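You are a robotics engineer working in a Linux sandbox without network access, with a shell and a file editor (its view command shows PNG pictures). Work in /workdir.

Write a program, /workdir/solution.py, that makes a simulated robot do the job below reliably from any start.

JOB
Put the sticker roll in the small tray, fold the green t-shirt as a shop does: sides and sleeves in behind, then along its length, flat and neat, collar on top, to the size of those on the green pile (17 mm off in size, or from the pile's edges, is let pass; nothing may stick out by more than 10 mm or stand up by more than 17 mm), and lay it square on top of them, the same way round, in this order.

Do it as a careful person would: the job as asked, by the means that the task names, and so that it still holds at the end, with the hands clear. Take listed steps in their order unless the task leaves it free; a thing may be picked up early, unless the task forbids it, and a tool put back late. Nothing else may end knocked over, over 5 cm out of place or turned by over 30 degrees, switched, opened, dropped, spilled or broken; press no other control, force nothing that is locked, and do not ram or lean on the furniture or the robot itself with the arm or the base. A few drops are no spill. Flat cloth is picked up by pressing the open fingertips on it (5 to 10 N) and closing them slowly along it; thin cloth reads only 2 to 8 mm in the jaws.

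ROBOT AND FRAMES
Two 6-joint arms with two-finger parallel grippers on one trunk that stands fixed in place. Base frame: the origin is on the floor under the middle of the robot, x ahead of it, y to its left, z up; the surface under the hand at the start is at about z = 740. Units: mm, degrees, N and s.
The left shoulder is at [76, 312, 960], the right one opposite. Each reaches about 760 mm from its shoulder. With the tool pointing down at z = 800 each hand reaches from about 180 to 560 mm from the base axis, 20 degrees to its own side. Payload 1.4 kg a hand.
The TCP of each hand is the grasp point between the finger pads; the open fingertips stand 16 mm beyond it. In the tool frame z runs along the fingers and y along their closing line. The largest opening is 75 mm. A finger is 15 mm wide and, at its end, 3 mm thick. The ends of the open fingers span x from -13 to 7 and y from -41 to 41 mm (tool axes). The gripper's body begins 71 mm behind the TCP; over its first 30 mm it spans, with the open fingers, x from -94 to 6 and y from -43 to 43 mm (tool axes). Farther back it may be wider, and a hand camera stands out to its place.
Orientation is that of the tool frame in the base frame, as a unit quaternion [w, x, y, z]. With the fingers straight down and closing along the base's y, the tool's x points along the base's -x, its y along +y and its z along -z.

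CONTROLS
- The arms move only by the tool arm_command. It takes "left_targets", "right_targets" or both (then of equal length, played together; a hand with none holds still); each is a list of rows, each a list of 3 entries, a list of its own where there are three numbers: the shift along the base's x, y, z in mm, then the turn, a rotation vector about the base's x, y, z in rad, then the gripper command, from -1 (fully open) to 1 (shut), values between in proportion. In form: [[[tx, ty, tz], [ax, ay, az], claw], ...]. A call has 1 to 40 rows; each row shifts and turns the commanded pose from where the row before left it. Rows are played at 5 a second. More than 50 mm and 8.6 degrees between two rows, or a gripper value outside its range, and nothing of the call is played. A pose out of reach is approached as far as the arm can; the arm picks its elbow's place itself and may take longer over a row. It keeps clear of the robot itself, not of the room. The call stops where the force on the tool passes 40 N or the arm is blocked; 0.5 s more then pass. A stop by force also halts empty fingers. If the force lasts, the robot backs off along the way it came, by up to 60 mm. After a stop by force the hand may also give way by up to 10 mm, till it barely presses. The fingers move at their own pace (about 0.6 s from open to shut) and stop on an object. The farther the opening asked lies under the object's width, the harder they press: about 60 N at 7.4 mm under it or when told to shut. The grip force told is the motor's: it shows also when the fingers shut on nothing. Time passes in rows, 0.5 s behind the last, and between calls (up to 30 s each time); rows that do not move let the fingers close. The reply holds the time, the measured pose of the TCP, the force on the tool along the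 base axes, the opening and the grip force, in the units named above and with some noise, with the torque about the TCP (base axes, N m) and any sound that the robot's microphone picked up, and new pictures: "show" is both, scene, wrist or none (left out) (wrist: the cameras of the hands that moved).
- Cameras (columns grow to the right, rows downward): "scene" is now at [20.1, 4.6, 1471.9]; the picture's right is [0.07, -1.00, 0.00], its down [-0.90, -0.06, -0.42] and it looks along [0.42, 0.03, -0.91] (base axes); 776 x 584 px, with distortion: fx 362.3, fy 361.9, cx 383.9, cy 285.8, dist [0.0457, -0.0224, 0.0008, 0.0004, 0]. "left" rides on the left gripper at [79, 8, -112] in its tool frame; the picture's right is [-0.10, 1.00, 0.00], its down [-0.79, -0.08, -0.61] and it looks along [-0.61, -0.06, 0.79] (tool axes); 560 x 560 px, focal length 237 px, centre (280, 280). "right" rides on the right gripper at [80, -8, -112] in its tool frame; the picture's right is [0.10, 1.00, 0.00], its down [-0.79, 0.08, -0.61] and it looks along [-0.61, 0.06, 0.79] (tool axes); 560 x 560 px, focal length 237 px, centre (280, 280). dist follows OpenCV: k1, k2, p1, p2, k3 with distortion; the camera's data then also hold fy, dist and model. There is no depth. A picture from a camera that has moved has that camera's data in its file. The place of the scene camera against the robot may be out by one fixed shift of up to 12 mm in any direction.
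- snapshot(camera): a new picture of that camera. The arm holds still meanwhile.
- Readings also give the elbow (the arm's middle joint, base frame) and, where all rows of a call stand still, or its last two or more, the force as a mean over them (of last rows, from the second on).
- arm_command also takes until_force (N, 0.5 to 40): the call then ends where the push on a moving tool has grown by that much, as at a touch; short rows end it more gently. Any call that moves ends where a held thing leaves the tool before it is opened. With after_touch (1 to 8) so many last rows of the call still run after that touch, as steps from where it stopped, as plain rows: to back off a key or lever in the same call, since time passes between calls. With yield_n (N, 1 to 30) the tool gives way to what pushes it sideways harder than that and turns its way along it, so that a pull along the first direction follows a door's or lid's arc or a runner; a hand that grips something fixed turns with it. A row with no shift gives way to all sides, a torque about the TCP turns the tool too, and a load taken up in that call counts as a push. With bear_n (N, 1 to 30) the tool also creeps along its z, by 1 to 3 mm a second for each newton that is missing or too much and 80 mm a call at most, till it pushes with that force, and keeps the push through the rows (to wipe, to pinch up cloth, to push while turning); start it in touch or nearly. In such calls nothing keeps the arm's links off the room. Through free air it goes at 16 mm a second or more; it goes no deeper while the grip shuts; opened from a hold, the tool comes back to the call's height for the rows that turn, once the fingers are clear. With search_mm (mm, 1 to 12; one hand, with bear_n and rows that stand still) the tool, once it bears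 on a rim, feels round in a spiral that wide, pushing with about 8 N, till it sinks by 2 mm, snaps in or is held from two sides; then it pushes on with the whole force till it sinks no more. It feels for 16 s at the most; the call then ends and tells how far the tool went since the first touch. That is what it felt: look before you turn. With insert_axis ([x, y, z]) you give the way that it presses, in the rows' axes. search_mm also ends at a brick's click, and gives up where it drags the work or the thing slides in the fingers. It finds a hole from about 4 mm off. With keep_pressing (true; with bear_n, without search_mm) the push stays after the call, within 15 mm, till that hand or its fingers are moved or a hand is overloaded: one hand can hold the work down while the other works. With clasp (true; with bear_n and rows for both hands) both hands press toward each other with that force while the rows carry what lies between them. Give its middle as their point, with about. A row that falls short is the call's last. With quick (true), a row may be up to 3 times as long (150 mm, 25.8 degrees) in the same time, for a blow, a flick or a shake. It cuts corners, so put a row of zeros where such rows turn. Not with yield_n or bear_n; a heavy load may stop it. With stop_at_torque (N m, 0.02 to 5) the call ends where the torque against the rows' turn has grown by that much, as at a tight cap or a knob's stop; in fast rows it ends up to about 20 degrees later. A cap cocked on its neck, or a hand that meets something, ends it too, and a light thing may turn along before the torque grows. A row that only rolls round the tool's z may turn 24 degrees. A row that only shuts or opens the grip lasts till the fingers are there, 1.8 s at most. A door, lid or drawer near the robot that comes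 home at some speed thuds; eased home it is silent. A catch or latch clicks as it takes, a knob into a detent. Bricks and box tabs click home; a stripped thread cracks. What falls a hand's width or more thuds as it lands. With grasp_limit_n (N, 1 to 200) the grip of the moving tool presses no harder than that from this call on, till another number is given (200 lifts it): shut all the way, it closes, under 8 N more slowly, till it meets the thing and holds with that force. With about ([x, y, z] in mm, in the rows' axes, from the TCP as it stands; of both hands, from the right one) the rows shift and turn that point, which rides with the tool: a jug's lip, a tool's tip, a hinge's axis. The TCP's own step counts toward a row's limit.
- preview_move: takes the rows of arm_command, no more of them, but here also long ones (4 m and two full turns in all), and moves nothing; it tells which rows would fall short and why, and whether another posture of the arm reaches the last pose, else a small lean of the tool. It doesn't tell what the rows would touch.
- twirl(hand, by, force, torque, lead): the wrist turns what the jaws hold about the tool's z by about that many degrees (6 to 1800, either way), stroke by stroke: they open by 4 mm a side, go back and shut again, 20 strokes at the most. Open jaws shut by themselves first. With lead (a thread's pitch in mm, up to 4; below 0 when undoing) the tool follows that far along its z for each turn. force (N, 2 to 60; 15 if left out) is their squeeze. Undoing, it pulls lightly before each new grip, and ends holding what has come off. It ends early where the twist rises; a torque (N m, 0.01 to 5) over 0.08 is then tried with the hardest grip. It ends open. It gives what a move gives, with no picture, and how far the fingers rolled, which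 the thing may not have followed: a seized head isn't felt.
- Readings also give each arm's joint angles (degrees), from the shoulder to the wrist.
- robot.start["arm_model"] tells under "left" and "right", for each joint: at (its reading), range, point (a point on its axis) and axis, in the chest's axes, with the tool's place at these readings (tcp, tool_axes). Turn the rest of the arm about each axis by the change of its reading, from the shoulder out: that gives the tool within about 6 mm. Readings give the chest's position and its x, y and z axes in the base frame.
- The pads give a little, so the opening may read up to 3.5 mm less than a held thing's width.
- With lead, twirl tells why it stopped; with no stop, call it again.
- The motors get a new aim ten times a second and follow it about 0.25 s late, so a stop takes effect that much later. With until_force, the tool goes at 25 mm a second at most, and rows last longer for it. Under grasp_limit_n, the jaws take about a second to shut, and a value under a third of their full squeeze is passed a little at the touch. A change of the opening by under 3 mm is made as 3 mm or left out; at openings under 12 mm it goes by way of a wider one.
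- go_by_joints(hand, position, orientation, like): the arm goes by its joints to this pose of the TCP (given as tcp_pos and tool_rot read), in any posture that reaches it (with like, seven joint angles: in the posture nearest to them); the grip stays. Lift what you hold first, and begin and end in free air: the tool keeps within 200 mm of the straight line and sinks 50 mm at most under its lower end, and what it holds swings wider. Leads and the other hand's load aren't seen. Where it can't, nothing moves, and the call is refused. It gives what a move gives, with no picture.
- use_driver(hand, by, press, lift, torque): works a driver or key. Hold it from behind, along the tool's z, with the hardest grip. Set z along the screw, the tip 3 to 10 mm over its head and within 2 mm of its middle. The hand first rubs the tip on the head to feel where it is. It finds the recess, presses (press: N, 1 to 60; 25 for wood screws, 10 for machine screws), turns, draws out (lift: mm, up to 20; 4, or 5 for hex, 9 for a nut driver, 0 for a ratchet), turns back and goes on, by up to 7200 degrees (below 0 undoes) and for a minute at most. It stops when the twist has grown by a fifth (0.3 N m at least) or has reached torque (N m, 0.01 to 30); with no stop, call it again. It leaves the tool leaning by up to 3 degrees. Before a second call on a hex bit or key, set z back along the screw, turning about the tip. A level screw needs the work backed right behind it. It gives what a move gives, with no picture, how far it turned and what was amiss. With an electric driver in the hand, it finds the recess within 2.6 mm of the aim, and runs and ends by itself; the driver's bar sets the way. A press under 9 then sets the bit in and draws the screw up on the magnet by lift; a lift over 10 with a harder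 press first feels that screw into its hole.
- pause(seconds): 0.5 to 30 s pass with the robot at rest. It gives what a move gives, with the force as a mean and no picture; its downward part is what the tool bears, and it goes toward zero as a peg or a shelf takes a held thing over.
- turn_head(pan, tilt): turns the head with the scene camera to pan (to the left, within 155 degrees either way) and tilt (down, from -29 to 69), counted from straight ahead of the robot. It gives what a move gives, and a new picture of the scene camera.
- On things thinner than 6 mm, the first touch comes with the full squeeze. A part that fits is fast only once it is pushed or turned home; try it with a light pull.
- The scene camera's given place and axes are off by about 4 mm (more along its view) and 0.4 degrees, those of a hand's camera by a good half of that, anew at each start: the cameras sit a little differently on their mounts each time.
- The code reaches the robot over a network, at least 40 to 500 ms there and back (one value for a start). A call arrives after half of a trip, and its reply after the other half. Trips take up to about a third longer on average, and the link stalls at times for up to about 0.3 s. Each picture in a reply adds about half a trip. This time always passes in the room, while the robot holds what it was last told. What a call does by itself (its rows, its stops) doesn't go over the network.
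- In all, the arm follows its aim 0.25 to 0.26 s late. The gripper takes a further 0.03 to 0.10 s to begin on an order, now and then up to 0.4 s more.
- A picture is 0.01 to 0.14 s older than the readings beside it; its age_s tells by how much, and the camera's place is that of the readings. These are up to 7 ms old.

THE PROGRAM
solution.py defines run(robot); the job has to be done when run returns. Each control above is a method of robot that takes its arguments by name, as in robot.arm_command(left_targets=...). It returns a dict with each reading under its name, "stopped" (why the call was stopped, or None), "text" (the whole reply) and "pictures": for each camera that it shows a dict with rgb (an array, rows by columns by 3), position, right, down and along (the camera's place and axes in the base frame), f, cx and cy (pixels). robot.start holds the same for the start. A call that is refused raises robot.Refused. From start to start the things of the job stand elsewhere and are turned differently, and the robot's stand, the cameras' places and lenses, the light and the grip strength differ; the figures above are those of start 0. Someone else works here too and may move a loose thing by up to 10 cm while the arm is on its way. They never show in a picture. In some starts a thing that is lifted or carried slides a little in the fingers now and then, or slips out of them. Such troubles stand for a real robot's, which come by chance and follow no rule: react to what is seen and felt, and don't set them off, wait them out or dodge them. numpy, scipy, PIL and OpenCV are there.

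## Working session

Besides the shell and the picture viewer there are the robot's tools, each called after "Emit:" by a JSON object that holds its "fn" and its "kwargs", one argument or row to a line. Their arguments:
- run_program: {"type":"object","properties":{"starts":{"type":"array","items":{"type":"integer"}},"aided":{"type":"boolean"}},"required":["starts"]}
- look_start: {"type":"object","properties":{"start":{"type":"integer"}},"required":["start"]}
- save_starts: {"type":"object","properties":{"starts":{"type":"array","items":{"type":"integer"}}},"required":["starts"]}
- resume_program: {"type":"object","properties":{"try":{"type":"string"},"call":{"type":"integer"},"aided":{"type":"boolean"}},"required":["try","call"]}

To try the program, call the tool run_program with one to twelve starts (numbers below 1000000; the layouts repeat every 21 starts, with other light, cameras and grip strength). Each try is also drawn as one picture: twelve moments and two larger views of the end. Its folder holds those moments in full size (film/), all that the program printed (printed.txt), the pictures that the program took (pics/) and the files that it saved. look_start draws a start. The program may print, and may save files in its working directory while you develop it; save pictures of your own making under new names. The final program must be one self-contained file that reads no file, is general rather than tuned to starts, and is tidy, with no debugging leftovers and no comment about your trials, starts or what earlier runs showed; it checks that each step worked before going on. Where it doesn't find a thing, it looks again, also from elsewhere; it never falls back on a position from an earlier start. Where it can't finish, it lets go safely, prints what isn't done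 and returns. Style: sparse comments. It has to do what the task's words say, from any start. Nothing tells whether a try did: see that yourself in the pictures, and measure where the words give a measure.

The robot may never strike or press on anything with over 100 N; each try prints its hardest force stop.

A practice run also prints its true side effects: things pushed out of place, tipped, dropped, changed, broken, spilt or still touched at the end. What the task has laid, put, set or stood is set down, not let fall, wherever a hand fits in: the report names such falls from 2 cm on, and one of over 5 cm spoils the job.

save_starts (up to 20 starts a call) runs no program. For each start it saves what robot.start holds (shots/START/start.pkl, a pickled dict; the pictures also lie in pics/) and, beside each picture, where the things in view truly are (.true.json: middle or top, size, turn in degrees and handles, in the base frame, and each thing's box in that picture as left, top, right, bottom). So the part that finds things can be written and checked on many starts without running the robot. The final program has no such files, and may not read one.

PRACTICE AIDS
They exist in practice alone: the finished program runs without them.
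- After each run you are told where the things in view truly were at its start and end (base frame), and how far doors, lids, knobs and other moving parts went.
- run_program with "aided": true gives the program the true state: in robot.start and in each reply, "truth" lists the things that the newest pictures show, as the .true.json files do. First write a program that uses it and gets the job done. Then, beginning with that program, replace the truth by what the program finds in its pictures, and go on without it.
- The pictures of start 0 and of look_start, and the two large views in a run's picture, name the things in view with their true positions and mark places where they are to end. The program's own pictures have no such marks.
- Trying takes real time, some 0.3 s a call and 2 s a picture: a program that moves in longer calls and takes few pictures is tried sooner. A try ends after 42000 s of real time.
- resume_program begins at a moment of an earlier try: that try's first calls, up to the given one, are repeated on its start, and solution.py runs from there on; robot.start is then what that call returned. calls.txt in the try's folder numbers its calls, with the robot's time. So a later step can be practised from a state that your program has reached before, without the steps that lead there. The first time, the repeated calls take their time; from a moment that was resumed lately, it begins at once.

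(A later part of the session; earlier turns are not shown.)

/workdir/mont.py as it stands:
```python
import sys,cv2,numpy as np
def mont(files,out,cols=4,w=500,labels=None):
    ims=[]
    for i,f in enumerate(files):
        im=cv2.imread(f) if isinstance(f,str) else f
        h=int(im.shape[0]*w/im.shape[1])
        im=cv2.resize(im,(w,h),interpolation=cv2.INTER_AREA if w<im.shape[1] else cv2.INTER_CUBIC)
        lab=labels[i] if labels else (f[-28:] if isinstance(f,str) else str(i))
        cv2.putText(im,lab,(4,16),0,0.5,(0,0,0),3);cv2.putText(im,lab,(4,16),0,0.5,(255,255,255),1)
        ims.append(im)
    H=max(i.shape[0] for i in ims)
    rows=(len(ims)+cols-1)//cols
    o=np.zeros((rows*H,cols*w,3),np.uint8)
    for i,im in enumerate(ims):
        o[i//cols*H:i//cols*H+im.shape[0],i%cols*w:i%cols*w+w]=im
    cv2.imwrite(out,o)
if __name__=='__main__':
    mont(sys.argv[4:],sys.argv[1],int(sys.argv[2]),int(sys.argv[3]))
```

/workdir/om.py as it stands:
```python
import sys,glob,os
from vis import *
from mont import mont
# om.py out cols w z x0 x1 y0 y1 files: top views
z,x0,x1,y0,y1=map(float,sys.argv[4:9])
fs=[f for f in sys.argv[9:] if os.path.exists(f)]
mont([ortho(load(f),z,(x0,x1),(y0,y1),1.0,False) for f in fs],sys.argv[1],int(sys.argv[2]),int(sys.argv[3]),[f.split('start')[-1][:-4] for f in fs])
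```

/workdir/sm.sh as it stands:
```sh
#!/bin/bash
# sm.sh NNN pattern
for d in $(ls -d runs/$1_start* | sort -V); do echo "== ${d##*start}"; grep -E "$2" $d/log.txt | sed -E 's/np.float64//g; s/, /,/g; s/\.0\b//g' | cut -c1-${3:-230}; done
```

```bash
cd /workdir; ./sm.sh 014 'PARAM|PINCH|STRIP strip|END|lack|preview|short|stopped' 210 | sed -E 's/ corners.* own/ own/' | head -90; python3 om.py pics/m.png 4 390 785 200 620 -540 -120 $(ls runs/014_start*/map3.png | sort -V)
```

```text
== 0
PARAM 0 {'mid_open': 50,'arc': 0.3,'lay_roll': 15,'end2': 10,'left_turn': 0}
PINCH a [('left',[3,-2,0],3.8),('right',[4,1,-3],4.2)]
PINCH b [('left',[-2,-3,-2],3.8),('right',[1,-0,-7],4.2)]
STRIP strip at [421,58] -80 [[-89,87],[-90,90],[-92,92],[-88,99],[-82,112]] spot [317,2] len 431 own [[21,18],[2,-21],[337,57],[371,-18]] neck [421,-11] top 767
PINCH c [('left',[6,4,-1],5.3),('right',[6,4,3],6.1)]
END top 830 own [[46,48],[11,-110],[50,-29],[28,-3]] neck [89,-1] centre [-18,-11] size None
== 1
PARAM 1 {'mid_open': 62,'arc': 0.3,'lay_roll': 35,'end2': 10,'left_turn': 0}
 t20.2 w134 n12 L [322,194,747] F[0,-1,1] w11.1 R [350,-169,741] F[-2,0,2] w11.5 stopped in row 10 (left hand): the held thing left the tool; the commanded pose is now the measured one 
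PINCH a [('left',[4,-1,3],3.3),('right',[3,1,-3],4.1)]
PINCH b [('left',[-0,-1,-2],3.7),('right',[1,1,-4],4.1)]
STRIP strip at [419,42] -81 [[-87,91],[-91,90],[-88,89],[-87,99],[-85,107]] spot [323,8] len 434 own [[14,36],[17,-28],[349,52],[355,-3]] neck [432,14] top 779
PINCH c [('left',[6,2,-2],5.9),('right',[-2,4,6],7)]
END top 839 own [[45,41],[39,-68],[43,1],[-2,11]] neck [83,23] centre [-25,3] size None
== 2
PARAM 2 {'mid_open': 50,'arc': 0.9,'lay_roll': 55,'end2': 10,'left_turn': 0}
PINCH a [('left',[3,0,1],3.4),('right',[3,2,-4],4.1)]
PINCH b [('left',[2,0,1],4),('right',[0,3,3],4.1)]
STRIP strip at [431,52] -78 [[-91,90],[-92,92],[-91,91],[-90,99],[-91,103]] spot [320,-5] len 436 own [[16,48],[5,-33],[340,36],[384,13]] neck [422,-4] top 782
PINCH c [('left',[4,2,-2],5.1),('right',[2,12,7],6)]
END top 848 own [[-22,58],[-16,-106],[19,-33],[-32,34]] neck [23,23] centre [-58,-17] size None
== 3
PARAM 3 {'mid_open': 62,'arc': 0.9,'lay_roll': 15,'end2': 10,'left_turn': 0}
PINCH a [('left',[4,-2,2],4),('right',[2,3,-1],4.3)]
PINCH b [('left',[-2,-2,-8],4),('right',[1,1,-2],3.7)]
STRIP strip at [427,83] -82 [[-92,91],[-91,91],[-94,95],[-90,98],[-90,102]] spot [322,2] len 433 own [[1,46],[0,-41],[327,51],[352,-16]] neck [419,7] top 773
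PINCH c [('left',[-2,-4,-5],4.7),('right',[3,3,6],6.5)]
END top 848 own [[3,88],[16,-86],[2,0],[-1,43]] neck [46,16] centre [-49,3] size None
== 4
PARAM 4 {'mid_open': 50,'arc': 0.3,'lay_roll': 35,'end2': 10,'left_turn': 0}
PINCH a [('left',[4,-1,-7],3.5),('right',[1,4,-3],3.9)]
PINCH b [('left',[3,-1,-1],3.9),('right',[-0,6,-5],3.9)]
STRIP strip at [433,50] -80 [[-94,92],[-92,93],[-94,92],[-96,91],[-99,90]] spot [327,-2] len 440 own [[2,41],[4,-40],[343,41],[341,-50]] neck [432,-6] top 768
PINCH c [('left',[8,-3,-5],4.3),('right',[5,1,2],6.6)]
  lack 12 8 {'left': array([ 273.,-271., 796.]),'right': array([ 303.,-404., 796.])}
  preview 8 left hand would fall short: row 9,10 (row 9: the arm would meet the robot's body; short by 7 mm and 1 degrees; no clear posture reaches the last pose from here; it does with the tool turned by [-6,1
END top 833 own [[80,73],[-22,-149],[37,-58],[18,3]] neck [70,-7] centre [-34,-21] size None
== 5
PARAM 5 {'mid_open': 62,'arc': 0.3,'lay_roll': 55,'end2': 10,'left_turn': 135}
PINCH a [('left',[4,-3,2],4.1),('right',[4,-0,-4],4.1)]
PINCH b [('left',[3,-0,-1],3.3),('right',[1,2,-7],3.7)]
STRIP strip at [425,50] -79 [[-91,95],[-95,94],[-99,99],[-99,101],[-101,103]] spot [328,-4] len 441 own [[-2,34],[6,-52],[330,39],[350,-32]] neck [423,-19] top 762
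PINCH c [('left',[5,1,-5],6.3),('right',[-4,4,1],6.7)]
  lack 0.2 8 {'left': array([ 328.,-292., 843.]),'right': array([ 351.,-454., 846.])}
  preview 8 left hand would fall short: row 2 (row 2: the arm would meet the robot's body; short by 23 mm and 3 degrees; no clear posture reaches the last pose from here)
  lack 2.1 13 {'left': array([ 328.,-292., 843.]),'right': array([ 351.,-454., 846.])}
  preview 13 left hand would fall short: row 2,3 (row 2: the arm would meet the robot's body; short by 8 mm and 0 degrees; no clear posture reaches the last pose from here; it does with the tool turned by [-9,2
  preview 19 left hand would fall short: row 3,4,5 (row 3: the arm would meet the robot's body; short by 5 mm and 5 degrees; another posture of the arm reaches the last pose)
END top 825 own [[28,42],[59,-61],[46,8],[37,97]] neck [100,13] centre [-15,7] size None
== 6
PARAM 6 {'mid_open': 50,'arc': 0.9,'lay_roll': 15,'end2': 20,'left_turn': 0}
PINCH a [('left',[4,-1,1],4.4),('right',[5,0,-4],4.1)]
PINCH b [('left',[3,-0,-2],3.9),('right',[1,-0,-7],3.9)]
STRIP strip at [411,48] -78 [[-92,96],[-89,88],[-86,88],[-80,88],[-77,101]] spot [325,-8] len 429 own [[6,67],[-7,-25],[330,63],[364,18]] neck [415,-12] top 781
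PINCH c [('left',[5,2,-3],5),('right',[9,8,5],6.3)]
  preview 8 right hand would fall short: row 3 (row 3: the arm would meet the robot's body; short by 6 mm and 1 degrees; no clear posture reaches the last pose from here; it does with the tool turned by [5,12,7
END top 848 own [[11,36],[-93,-150],[13,-48],[20,37]] neck [61,-16] centre [-58,-16] size None
== 7
PARAM 7 {'mid_open': 62,'arc': 0.9,'lay_roll': 35,'end2': 20,'left_turn': 0}
PINCH a [('left',[2,-0,2],4.1),('right',[4,1,-6],4.1)]
PINCH b [('left',[2,-2,-7],3.6),('right',[0,5,-5],3.6)]
STRIP strip at [425,114] -81 [[-87,90],[-86,83],[-84,87],[-85,92],[-90,90]] spot [323,-9] len 432 own [[0,37],[1,-52],[323,41],[347,-27]] neck [420,-21] top 778
 t107.3 w908 n2 L [475,136,754] F[0,1,0] w62.7 R [362,148,752] F[-1,-2,3] w62.2 stopped in row 2 (left hand): the force on the tool passed its limit at 48 N (the readings are from after the stop) (hand on the o
== 8
PARAM 8 {'mid_open': 50,'arc': 0.3,'lay_roll': 55,'end2': 20,'left_turn': 0}
 t20.6 w130 n12 L [351,255,740] F[0,0,2] w10.5 R [375,-107,740] F[-1,0,1] w12.9 stopped in row 10 (left hand): the held thing left the tool; the commanded pose is now the measured one 
PINCH a [('left',[2,-2,-5],3.8),('right',[3,1,-3],3.8)]
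PINCH b [('left',[2,-1,-6],3.8),('right',[0,0,-5],4.2)]
STRIP strip at [420,61] -83 [[-81,85],[-86,85],[-86,88],[-89,94],[-91,96]] spot [329,9] len 438 own [[-3,33],[2,-34],[342,60],[338,-18]] neck [427,3] top 769
PINCH c [('left',[7,2,-4],4.2),('right',[2,2,5],4.2)]
END top 826 own [[71,95],[74,-94],[64,-30],[33,1]] neck [100,-1] centre [-14,-5] size None
== 10
PARAM 10 {'mid_open': 62,'arc': 0.3,'lay_roll': 15,'end2': 20,'left_turn': 0}
PINCH a [('left',[3,0,-2],3.8),('right',[2,2,-1],3.8)]
PINCH b [('left',[4,-1,-2],3.5),('right',[1,-1,-7],4.1)]
STRIP strip at [415,52] -82 [[-85,85],[-86,86],[-89,89],[-89,94],[-92,103]] spot [331,1] len 441 own [[1,32],[5,-36],[348,55],[345,-30]] neck [429,-1] top 766
 t113.9 w1124 n12 L [484,81,741] F[0,0,1] w10.8 R [373,82,744] F[-1,0,-1] w11.9 stopped in row 10 (left hand): the held thing left the tool; the commanded pose is now the measured one 
PINCH c [('left',[4,2,-2],5.1),('right',[-4,3,-1],4.6)]
END top 830 own [[74,58],[42,-83],[50,-22],[6,-1]] neck [80,5] centre [-21,-11] size None
== 12
PARAM 12 {'mid_open': 50,'arc': 0.9,'lay_roll': 35,'end2': 20,'left_turn': 0}
PINCH a [('left',[5,-0,-1],3.5),('right',[4,-1,-3],4.1)]
 t65.2 w566 n12 L [484,262,741] F[2,0,1] w12.2 R [542,-85,738] F[1,0,1] w10.7 stopped in row 10 (left hand): the held thing left the tool; the commanded pose is now the measured one 
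PINCH b [('left',[-1,-1,-4],4.1),('right',[2,5,-5],4.3)]
STRIP strip at [416,51] -81 [[-89,91],[-89,88],[-92,92],[-93,96],[-92,104]] spot [331,-4] len 445 own [[-2,34],[12,-20],[329,61],[355,-18]] neck [427,-3] top 778
PINCH c [('left',[7,2,-2],5.5),('right',[4,4,2],4.6)]
END top 834 own [[23,24],[8,-92],[20,-20],[3,-9]] neck [59,-2] centre [-51,-10] size None
== 13
PARAM 13 {'mid_open': 62,'arc': 0.9,'lay_roll': 55,'end2': 20,'left_turn': 135}
```

View /workdir/pics/m.png

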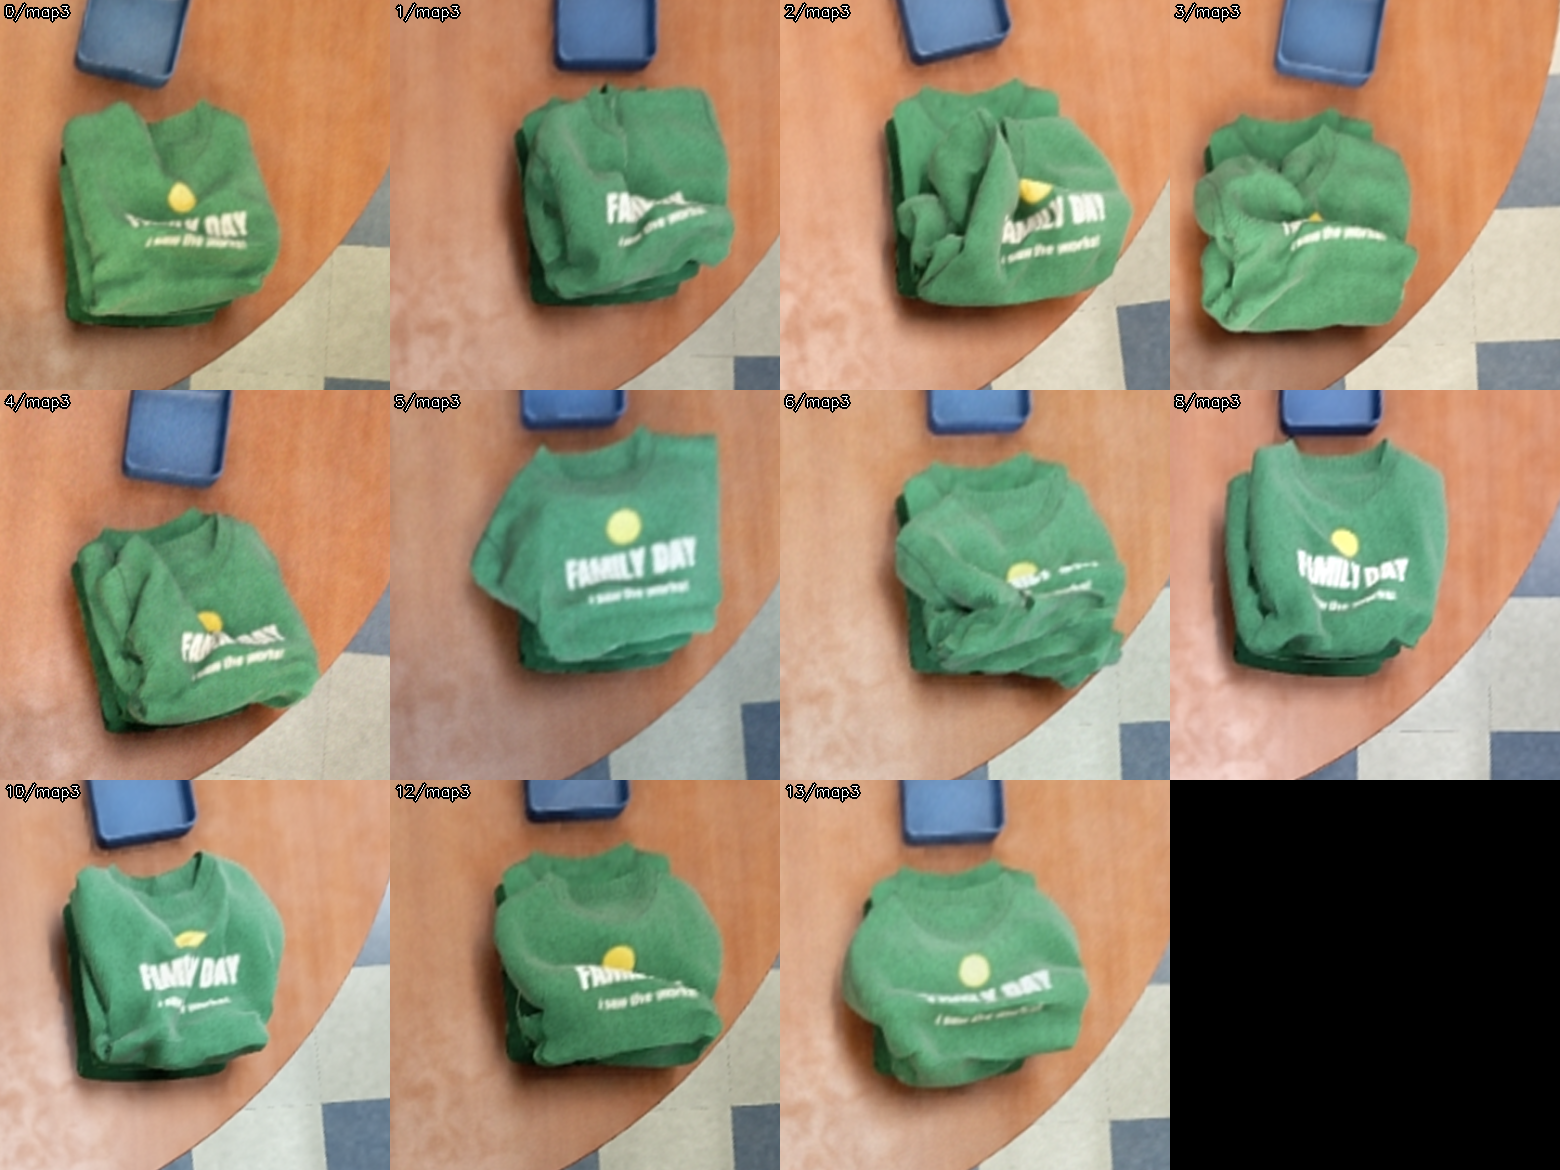

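```bash
cd /workdir && python3 mont.py pics/m.png 4 400 $(for k in 8 10; do for n in hang over half down; do echo runs/014_start$k/c_${n}_left.png; done;  for n in hang over half down; do echo runs/014_start$k/c_${n}_right.png; done; done); for k in 8 10 12; do grep -E "TRUTH (hang|over|half|down|free)" runs/014_start$k/log.txt | tail -5 | sed 's/ corners.*//; s/\.0//g; s/, /,/g'; grep -E '^ t' runs/014_start$k/log.txt | tail -10 | head -6| cut -c1-110; done
```

```text
TRUTH hang top 1015 c [401,73,903] own [[510,124,817],[321,76,789],[392,87,817],[388,79,857]] neck [417,42,793]
TRUTH over top 1046 c [569,-306,936] own [[597,-253,828],[541,-379,826],[551,-315,847],[550,-296,884]] neck [585,-281,836]
TRUTH half top 947 c [476,-301,842] own [[541,-213,789],[524,-382,786],[514,-319,785],[479,-291,789]] neck [553,-282,783]
TRUTH down top 824 c [436,-296,795] own [[523,-197,799],[521,-386,788],[512,-322,785],[482,-291,788]] neck [550,-294,783]
TRUTH free top 826 c [436,-296,795] own [[523,-197,798],[522,-386,787],[513,-322,785],[483,-291,788]] neck [550,-294,783]
 t105.3 w936 n2 L [484, 93, 739] F[2, -2, 3] w4.2 R [369, 84, 749] F[2, 4, 1] w4.2  
 t109.4 w1020 n15 L [467, 92, 991] F[-3, 1, -3] w4.2 R [337, 65, 982] F[0, 0, -2] w4.2  
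 t115.9 w1139 n27 L [568, -233, 1018] F[-1, 2, -1] w3.8 R [561, -358, 1019] F[-4, 2, -2] w3.8  
 t119.1 w1203 n10 L [444, -234, 926] F[-2, 3, 0] w3.8 R [443, -357, 907] F[1, -2, 0] w3.8  
 t122.3 w1263 n10 L [350, -228, 800] F[2, -6, -1] w3.8 R [350, -353, 800] F[0, 0, 3] w3.8  
 t123.7 w1292 n2 L [350, -227, 799] F[2, -3, -1] w34.6 R [349, -353, 799] F[0, 0, 0] w34.6  
TRUTH hang top 1034 c [399,65,922] own [[486,101,818],[337,76,832],[409,73,838],[385,63,868]] neck [413,49,810]
TRUTH over top 1046 c [551,-293,938] own [[562,-260,831],[553,-359,840],[538,-297,837],[533,-290,894]] neck [530,-264,845]
TRUTH half top 959 c [450,-305,854] own [[511,-255,789],[481,-371,784],[478,-312,782],[444,-300,803]] neck [500,-281,787]
TRUTH down top 834 c [409,-310,798] own [[495,-232,790],[478,-375,784],[480,-314,783],[434,-297,800]] neck [507,-284,792]
TRUTH free top 830 c [408,-310,797] own [[496,-232,790],[478,-375,784],[480,-314,783],[434,-297,800]] neck [507,-284,792]
 t114.9 w1142 n2 L [480, 83, 757] F[0, 0, -1] w5.1 R [369, 78, 763] F[1, 2, -2] w4.6  
 t118.5 w1201 n14 L [474, 77, 1000] F[-2, 2, -2] w5.1 R [346, 68, 997] F[0, 0, -2] w4.6  
 t124.9 w1321 n26 L [545, -223, 1011] F[-1, 1, 0] w5.1 R [553, -346, 1008] F[-5, 2, -3] w4.1  
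 t127.9 w1375 n10 L [427, -240, 928] F[1, -2, 1] w5.1 R [437, -358, 914] F[2, -1, 0] w4.1  
 t131.1 w1446 n11 L [332, -248, 798] F[-2, 7, 2] w5.1 R [344, -369, 802] F[1, 0, 0] w4.1  
 t132.6 w1474 n2 L [332, -248, 798] F[-1, 3, 1] w35.1 R [344, -371, 802] F[1, 0, 1] w35.1  
TRUTH hang top 1005 c [392,55,896] own [[461,78,801],[313,50,793],[406,67,819],[386,54,835]] neck [397,29,784]
TRUTH over top 1042 c [570,-338,938] own [[535,-306,839],[574,-419,834],[556,-335,853],[562,-341,882]] neck [566,-325,832]
TRUTH half top 966 c [435,-346,855] own [[469,-307,783],[464,-422,782],[471,-348,783],[455,-342,804]] neck [507,-325,783]
TRUTH down top 836 c [403,-348,796] own [[469,-307,786],[464,-424,780],[470,-351,783],[452,-343,799]] neck [507,-330,783]
TRUTH free top 837 c [399,-347,797] own [[469,-307,786],[464,-424,780],[470,-351,783],[452,-342,799]] neck [507,-330,783]
 t122.8 w1070 n2 L [484, 81, 741] F[2, -1, 2] w5.5 R [360, 66, 746] F[2, 3, 1] w4.6  
 t126.9 w1147 n15 L [467, 75, 988] F[-1, -1, -3] w5.2 R [331, 43, 986] F[0, -3, -2] w4.6  
 t134.5 w1280 n30 L [562, -269, 1021] F[-3, 3, -1] w4.9 R [591, -400, 1027] F[-2, 4, -2] w4.1  
 t138.4 w1348 n12 L [414, -286, 946] F[-2, 6, -2] w4.9 R [407, -417, 927] F[2, 0, 0] w3.8  
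 t142.1 w1415 n11 L [346, -293, 807] F[-2, 5, 2] w4.9 R [359, -423, 804] F[1, 1, 3] w3.8  
 t143.8 w1455 n2 L [346, -292, 804] F[-1, 3, 1] w34.8 R [359, -425, 804] F[1, 0, 1] w34.8  
```

View /workdir/pics/m.png

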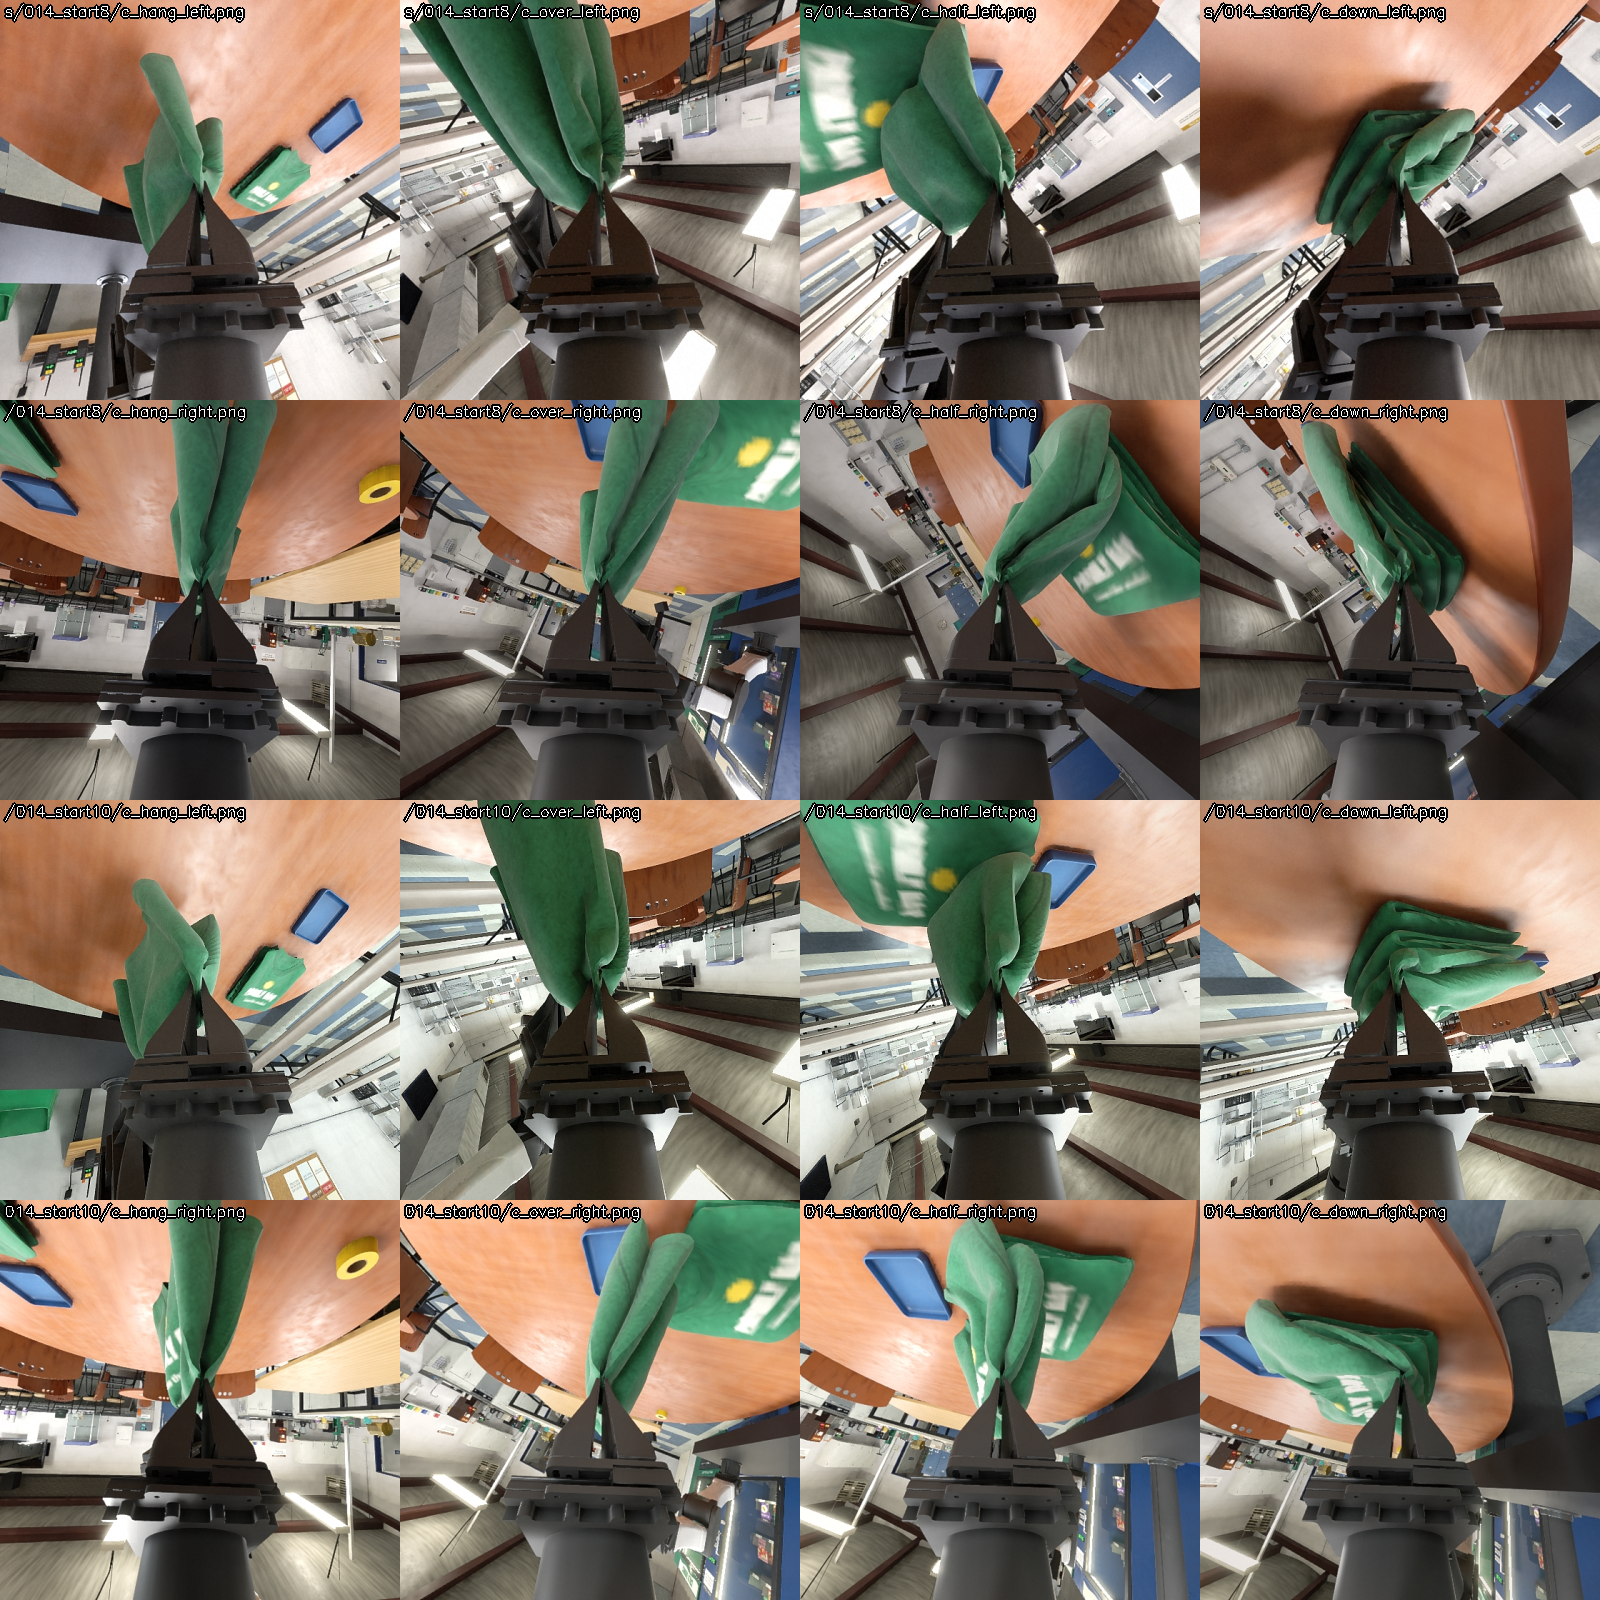

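```bash
cd /workdir && python3 om.py pics/m.png 3 530 748 280 560 -210 340 $(ls runs/014_start*/map2.png | sort -V); grep -E "^ t|outline|print" runs/014_start7/log.txt | tail -14 | cut -c1-260
```

```text
 t96.2 w875 n3 L [349, -123, 920] F[2, -4, 0] w70.4 R [394, -412, 915] F[-3, 2, -1] w69.5  
 t100.2 w878 n15 L [477, 257, 892] F[-4, 2, 0] w62.4 R [366, 19, 883] F[-1, -4, 0] w61.5  
 t101.9 w880 n4 L [489, 185, 865] F[-1, 11, -2] w62.9 R [374, 92, 857] F[-2, -13, 3] w60.9  
 t103.3 w882 n3 L [495, 185, 837] F[7, 20, -3] w63.2 R [369, 97, 826] F[-7, -23, 4] w59.8  
  outline [ -32.5   35.  -188.7] [64.   0.  -2.9] step [ -41.3   32.  -183.3] n 543 misfit 0.00
  print [-35 -25] score 0.43
  outline [ 30.4 -28.9 -16.7] [-5.9 -1.2 -2. ] step [ 21.9 -19.1  -3.4] n 535 misfit 0.37
  print [28  8] score 0.48
 t105.5 w890 n4 L [489, 180, 780] F[10, 29, -7] w63.8 R [366, 91, 776] F[-7, -26, 9] w58.8  
  outline [   8.1   51.8 -151.1] [ 58.8 -18.3   2.6] step [  -0.4   48.1 -146.2] n 1116 misfit 0.00
  print [-10  25] score 0.43
  outline [ 63.1 -29.7 -70.1] [-1.  24.2  8.2] step [ 45.9 -17.6 -61. ] n 529 misfit 0.37
  print [-35   3] score 0.38
 t107.3 w908 n2 L [475, 136, 754] F[0, 1, 0] w62.7 R [362, 148, 752] F[-1, -2, 3] w62.2 stopped in row 2 (left hand): the force on the tool passed its limit at 48 N (the readings are from after the stop) (hand on the other arm); the commanded pose is now the m
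```

View /workdir/pics/m.png

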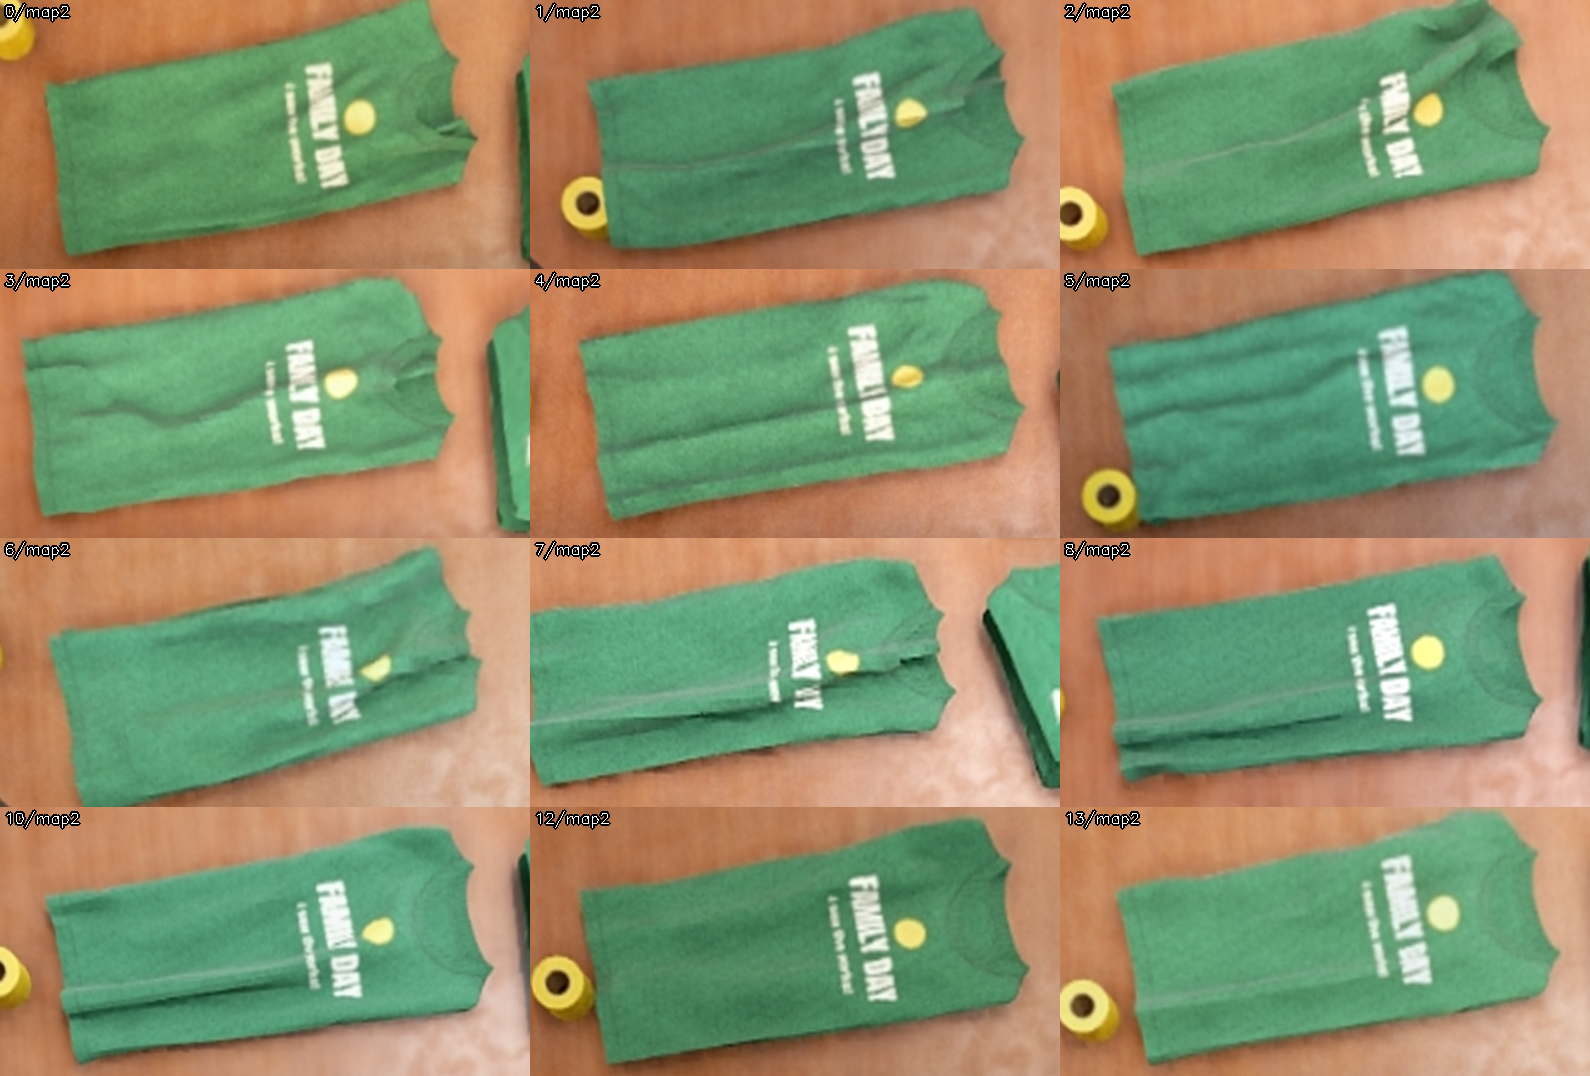

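```bash
cd /workdir && ./sm.sh 014 'STRIP' 170 | sed -E 's/STRIP //' | head -40; python3 mont.py pics/m.png 4 400 $(for k in 3 12; do for s in left right; do for n in b_press b_top b_down b_free; do echo runs/014_start$k/${n}_$s.png; done; done; done)
```

```text
== 0
one at [453,65] -79 [[-132,130],[-126,128],[-126,124],[-128,184],[-127,177]] spot [326,-41] len 443 own [[12,132],[1,-76],[341,12],[367,196]] neck [433,-56] top 759
strip at [421,58] -80 [[-89,87],[-90,90],[-92,92],[-88,99],[-82,112]] spot [317,2] len 431 own [[21,18],[2,-21],[337,57],[371,-18]] neck [421,-11] top 767
== 1
one at [453,51] -81 [[-124,126],[-128,129],[-128,128],[-127,176],[-127,169]] spot [327,-36] len 442 own [[10,121],[23,-65],[351,18],[376,179]] neck [438,-38] top 77
strip at [419,42] -81 [[-87,91],[-91,90],[-88,89],[-87,99],[-85,107]] spot [323,8] len 434 own [[14,36],[17,-28],[349,52],[355,-3]] neck [432,14] top 779
== 2
one at [456,57] -78 [[-125,124],[-124,125],[-126,124],[-129,170],[-130,178]] spot [331,-42] len 446 own [[11,107],[4,-78],[342,2],[376,164]] neck [434,-59] top 771
strip at [431,52] -78 [[-91,90],[-92,92],[-91,91],[-90,99],[-91,103]] spot [320,-5] len 436 own [[16,48],[5,-33],[340,36],[384,13]] neck [422,-4] top 782
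== 3
one at [447,87] -82 [[-120,125],[-124,124],[-122,121],[-118,186],[-115,151]] spot [326,-31] len 441 own [[-1,129],[6,-87],[330,27],[341,201]] neck [425,-40] top 764
strip at [427,83] -82 [[-92,91],[-91,91],[-94,95],[-90,98],[-90,102]] spot [322,2] len 433 own [[1,46],[0,-41],[327,51],[352,-16]] neck [419,7] top 773
== 4
one at [453,61] -80 [[-124,124],[-125,125],[-125,125],[-126,183],[-127,165]] spot [329,-32] len 445 own [[3,118],[8,-69],[350,10],[365,191]] neck [434,-38] top 769
strip at [433,50] -80 [[-94,92],[-92,93],[-94,92],[-96,91],[-99,90]] spot [327,-2] len 440 own [[2,41],[4,-40],[343,41],[341,-50]] neck [432,-6] top 768
== 5
one at [446,58] -81 [[-126,126],[-126,126],[-126,126],[-123,190],[-122,171]] spot [331,-32] len 446 own [[-2,120],[12,-93],[332,10],[353,193]] neck [426,-47] top 77
strip at [425,50] -79 [[-91,95],[-95,94],[-99,99],[-99,101],[-101,103]] spot [328,-4] len 441 own [[-2,34],[6,-52],[330,39],[350,-32]] neck [423,-19] top 762
== 6
one at [450,57] -79 [[-128,128],[-125,125],[-123,122],[-125,182],[-125,176]] spot [329,-38] len 444 own [[0,126],[-5,-74],[335,18],[356,195]] neck [427,-47] top 768
strip at [411,48] -78 [[-92,96],[-89,88],[-86,88],[-80,88],[-77,101]] spot [325,-8] len 429 own [[6,67],[-7,-25],[330,63],[364,18]] neck [415,-12] top 781
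== 7
one at [445,123] -83 [[-122,124],[-124,123],[-121,122],[-118,198],[-117,154]] spot [326,-25] len 439 own [[-4,116],[12,-103],[335,10],[336,201]] neck [424,-49] top 
strip at [425,114] -81 [[-87,90],[-86,83],[-84,87],[-85,92],[-90,90]] spot [323,-9] len 432 own [[0,37],[1,-52],[323,41],[347,-27]] neck [420,-21] top 778
== 8
one at [453,72] -82 [[-123,125],[-126,126],[-127,127],[-126,203],[-124,170]] spot [330,-33] len 444 own [[-1,127],[7,-74],[351,19],[346,215]] neck [432,-37] top 762
strip at [420,61] -83 [[-81,85],[-86,85],[-86,88],[-89,94],[-91,96]] spot [329,9] len 438 own [[-3,33],[2,-34],[342,60],[338,-18]] neck [427,3] top 769
== 10
one at [449,64] -82 [[-128,127],[-126,127],[-125,124],[-123,201],[-122,159]] spot [331,-28] len 447 own [[-1,120],[13,-77],[354,16],[339,206]] neck [435,-32] top 76
strip at [415,52] -82 [[-85,85],[-86,86],[-89,89],[-89,94],[-92,103]] spot [331,1] len 441 own [[1,32],[5,-36],[348,55],[345,-30]] neck [429,-1] top 766
== 12
one at [449,58] -81 [[-126,125],[-126,126],[-127,127],[-123,188],[-120,180]] spot [331,-32] len 447 own [[-4,125],[13,-71],[334,23],[356,199]] neck [426,-34] top 77
strip at [416,51] -81 [[-89,91],[-89,88],[-92,92],[-93,96],[-92,104]] spot [331,-4] len 445 own [[-2,34],[12,-20],[329,61],[355,-18]] neck [427,-3] top 778
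== 13
one at [445,50] -80 [[-126,125],[-123,123],[-120,120],[-120,177],[-123,160]] spot [331,-30] len 444 own [[9,119],[9,-68],[345,7],[365,194]] neck [438,-35] top 770
strip at [424,42] -80 [[-91,92],[-90,88],[-92,92],[-94,95],[-93,104]] spot [327,9] len 437 own [[9,32],[8,-30],[337,36],[352,36]] neck [432,6] top 776
```

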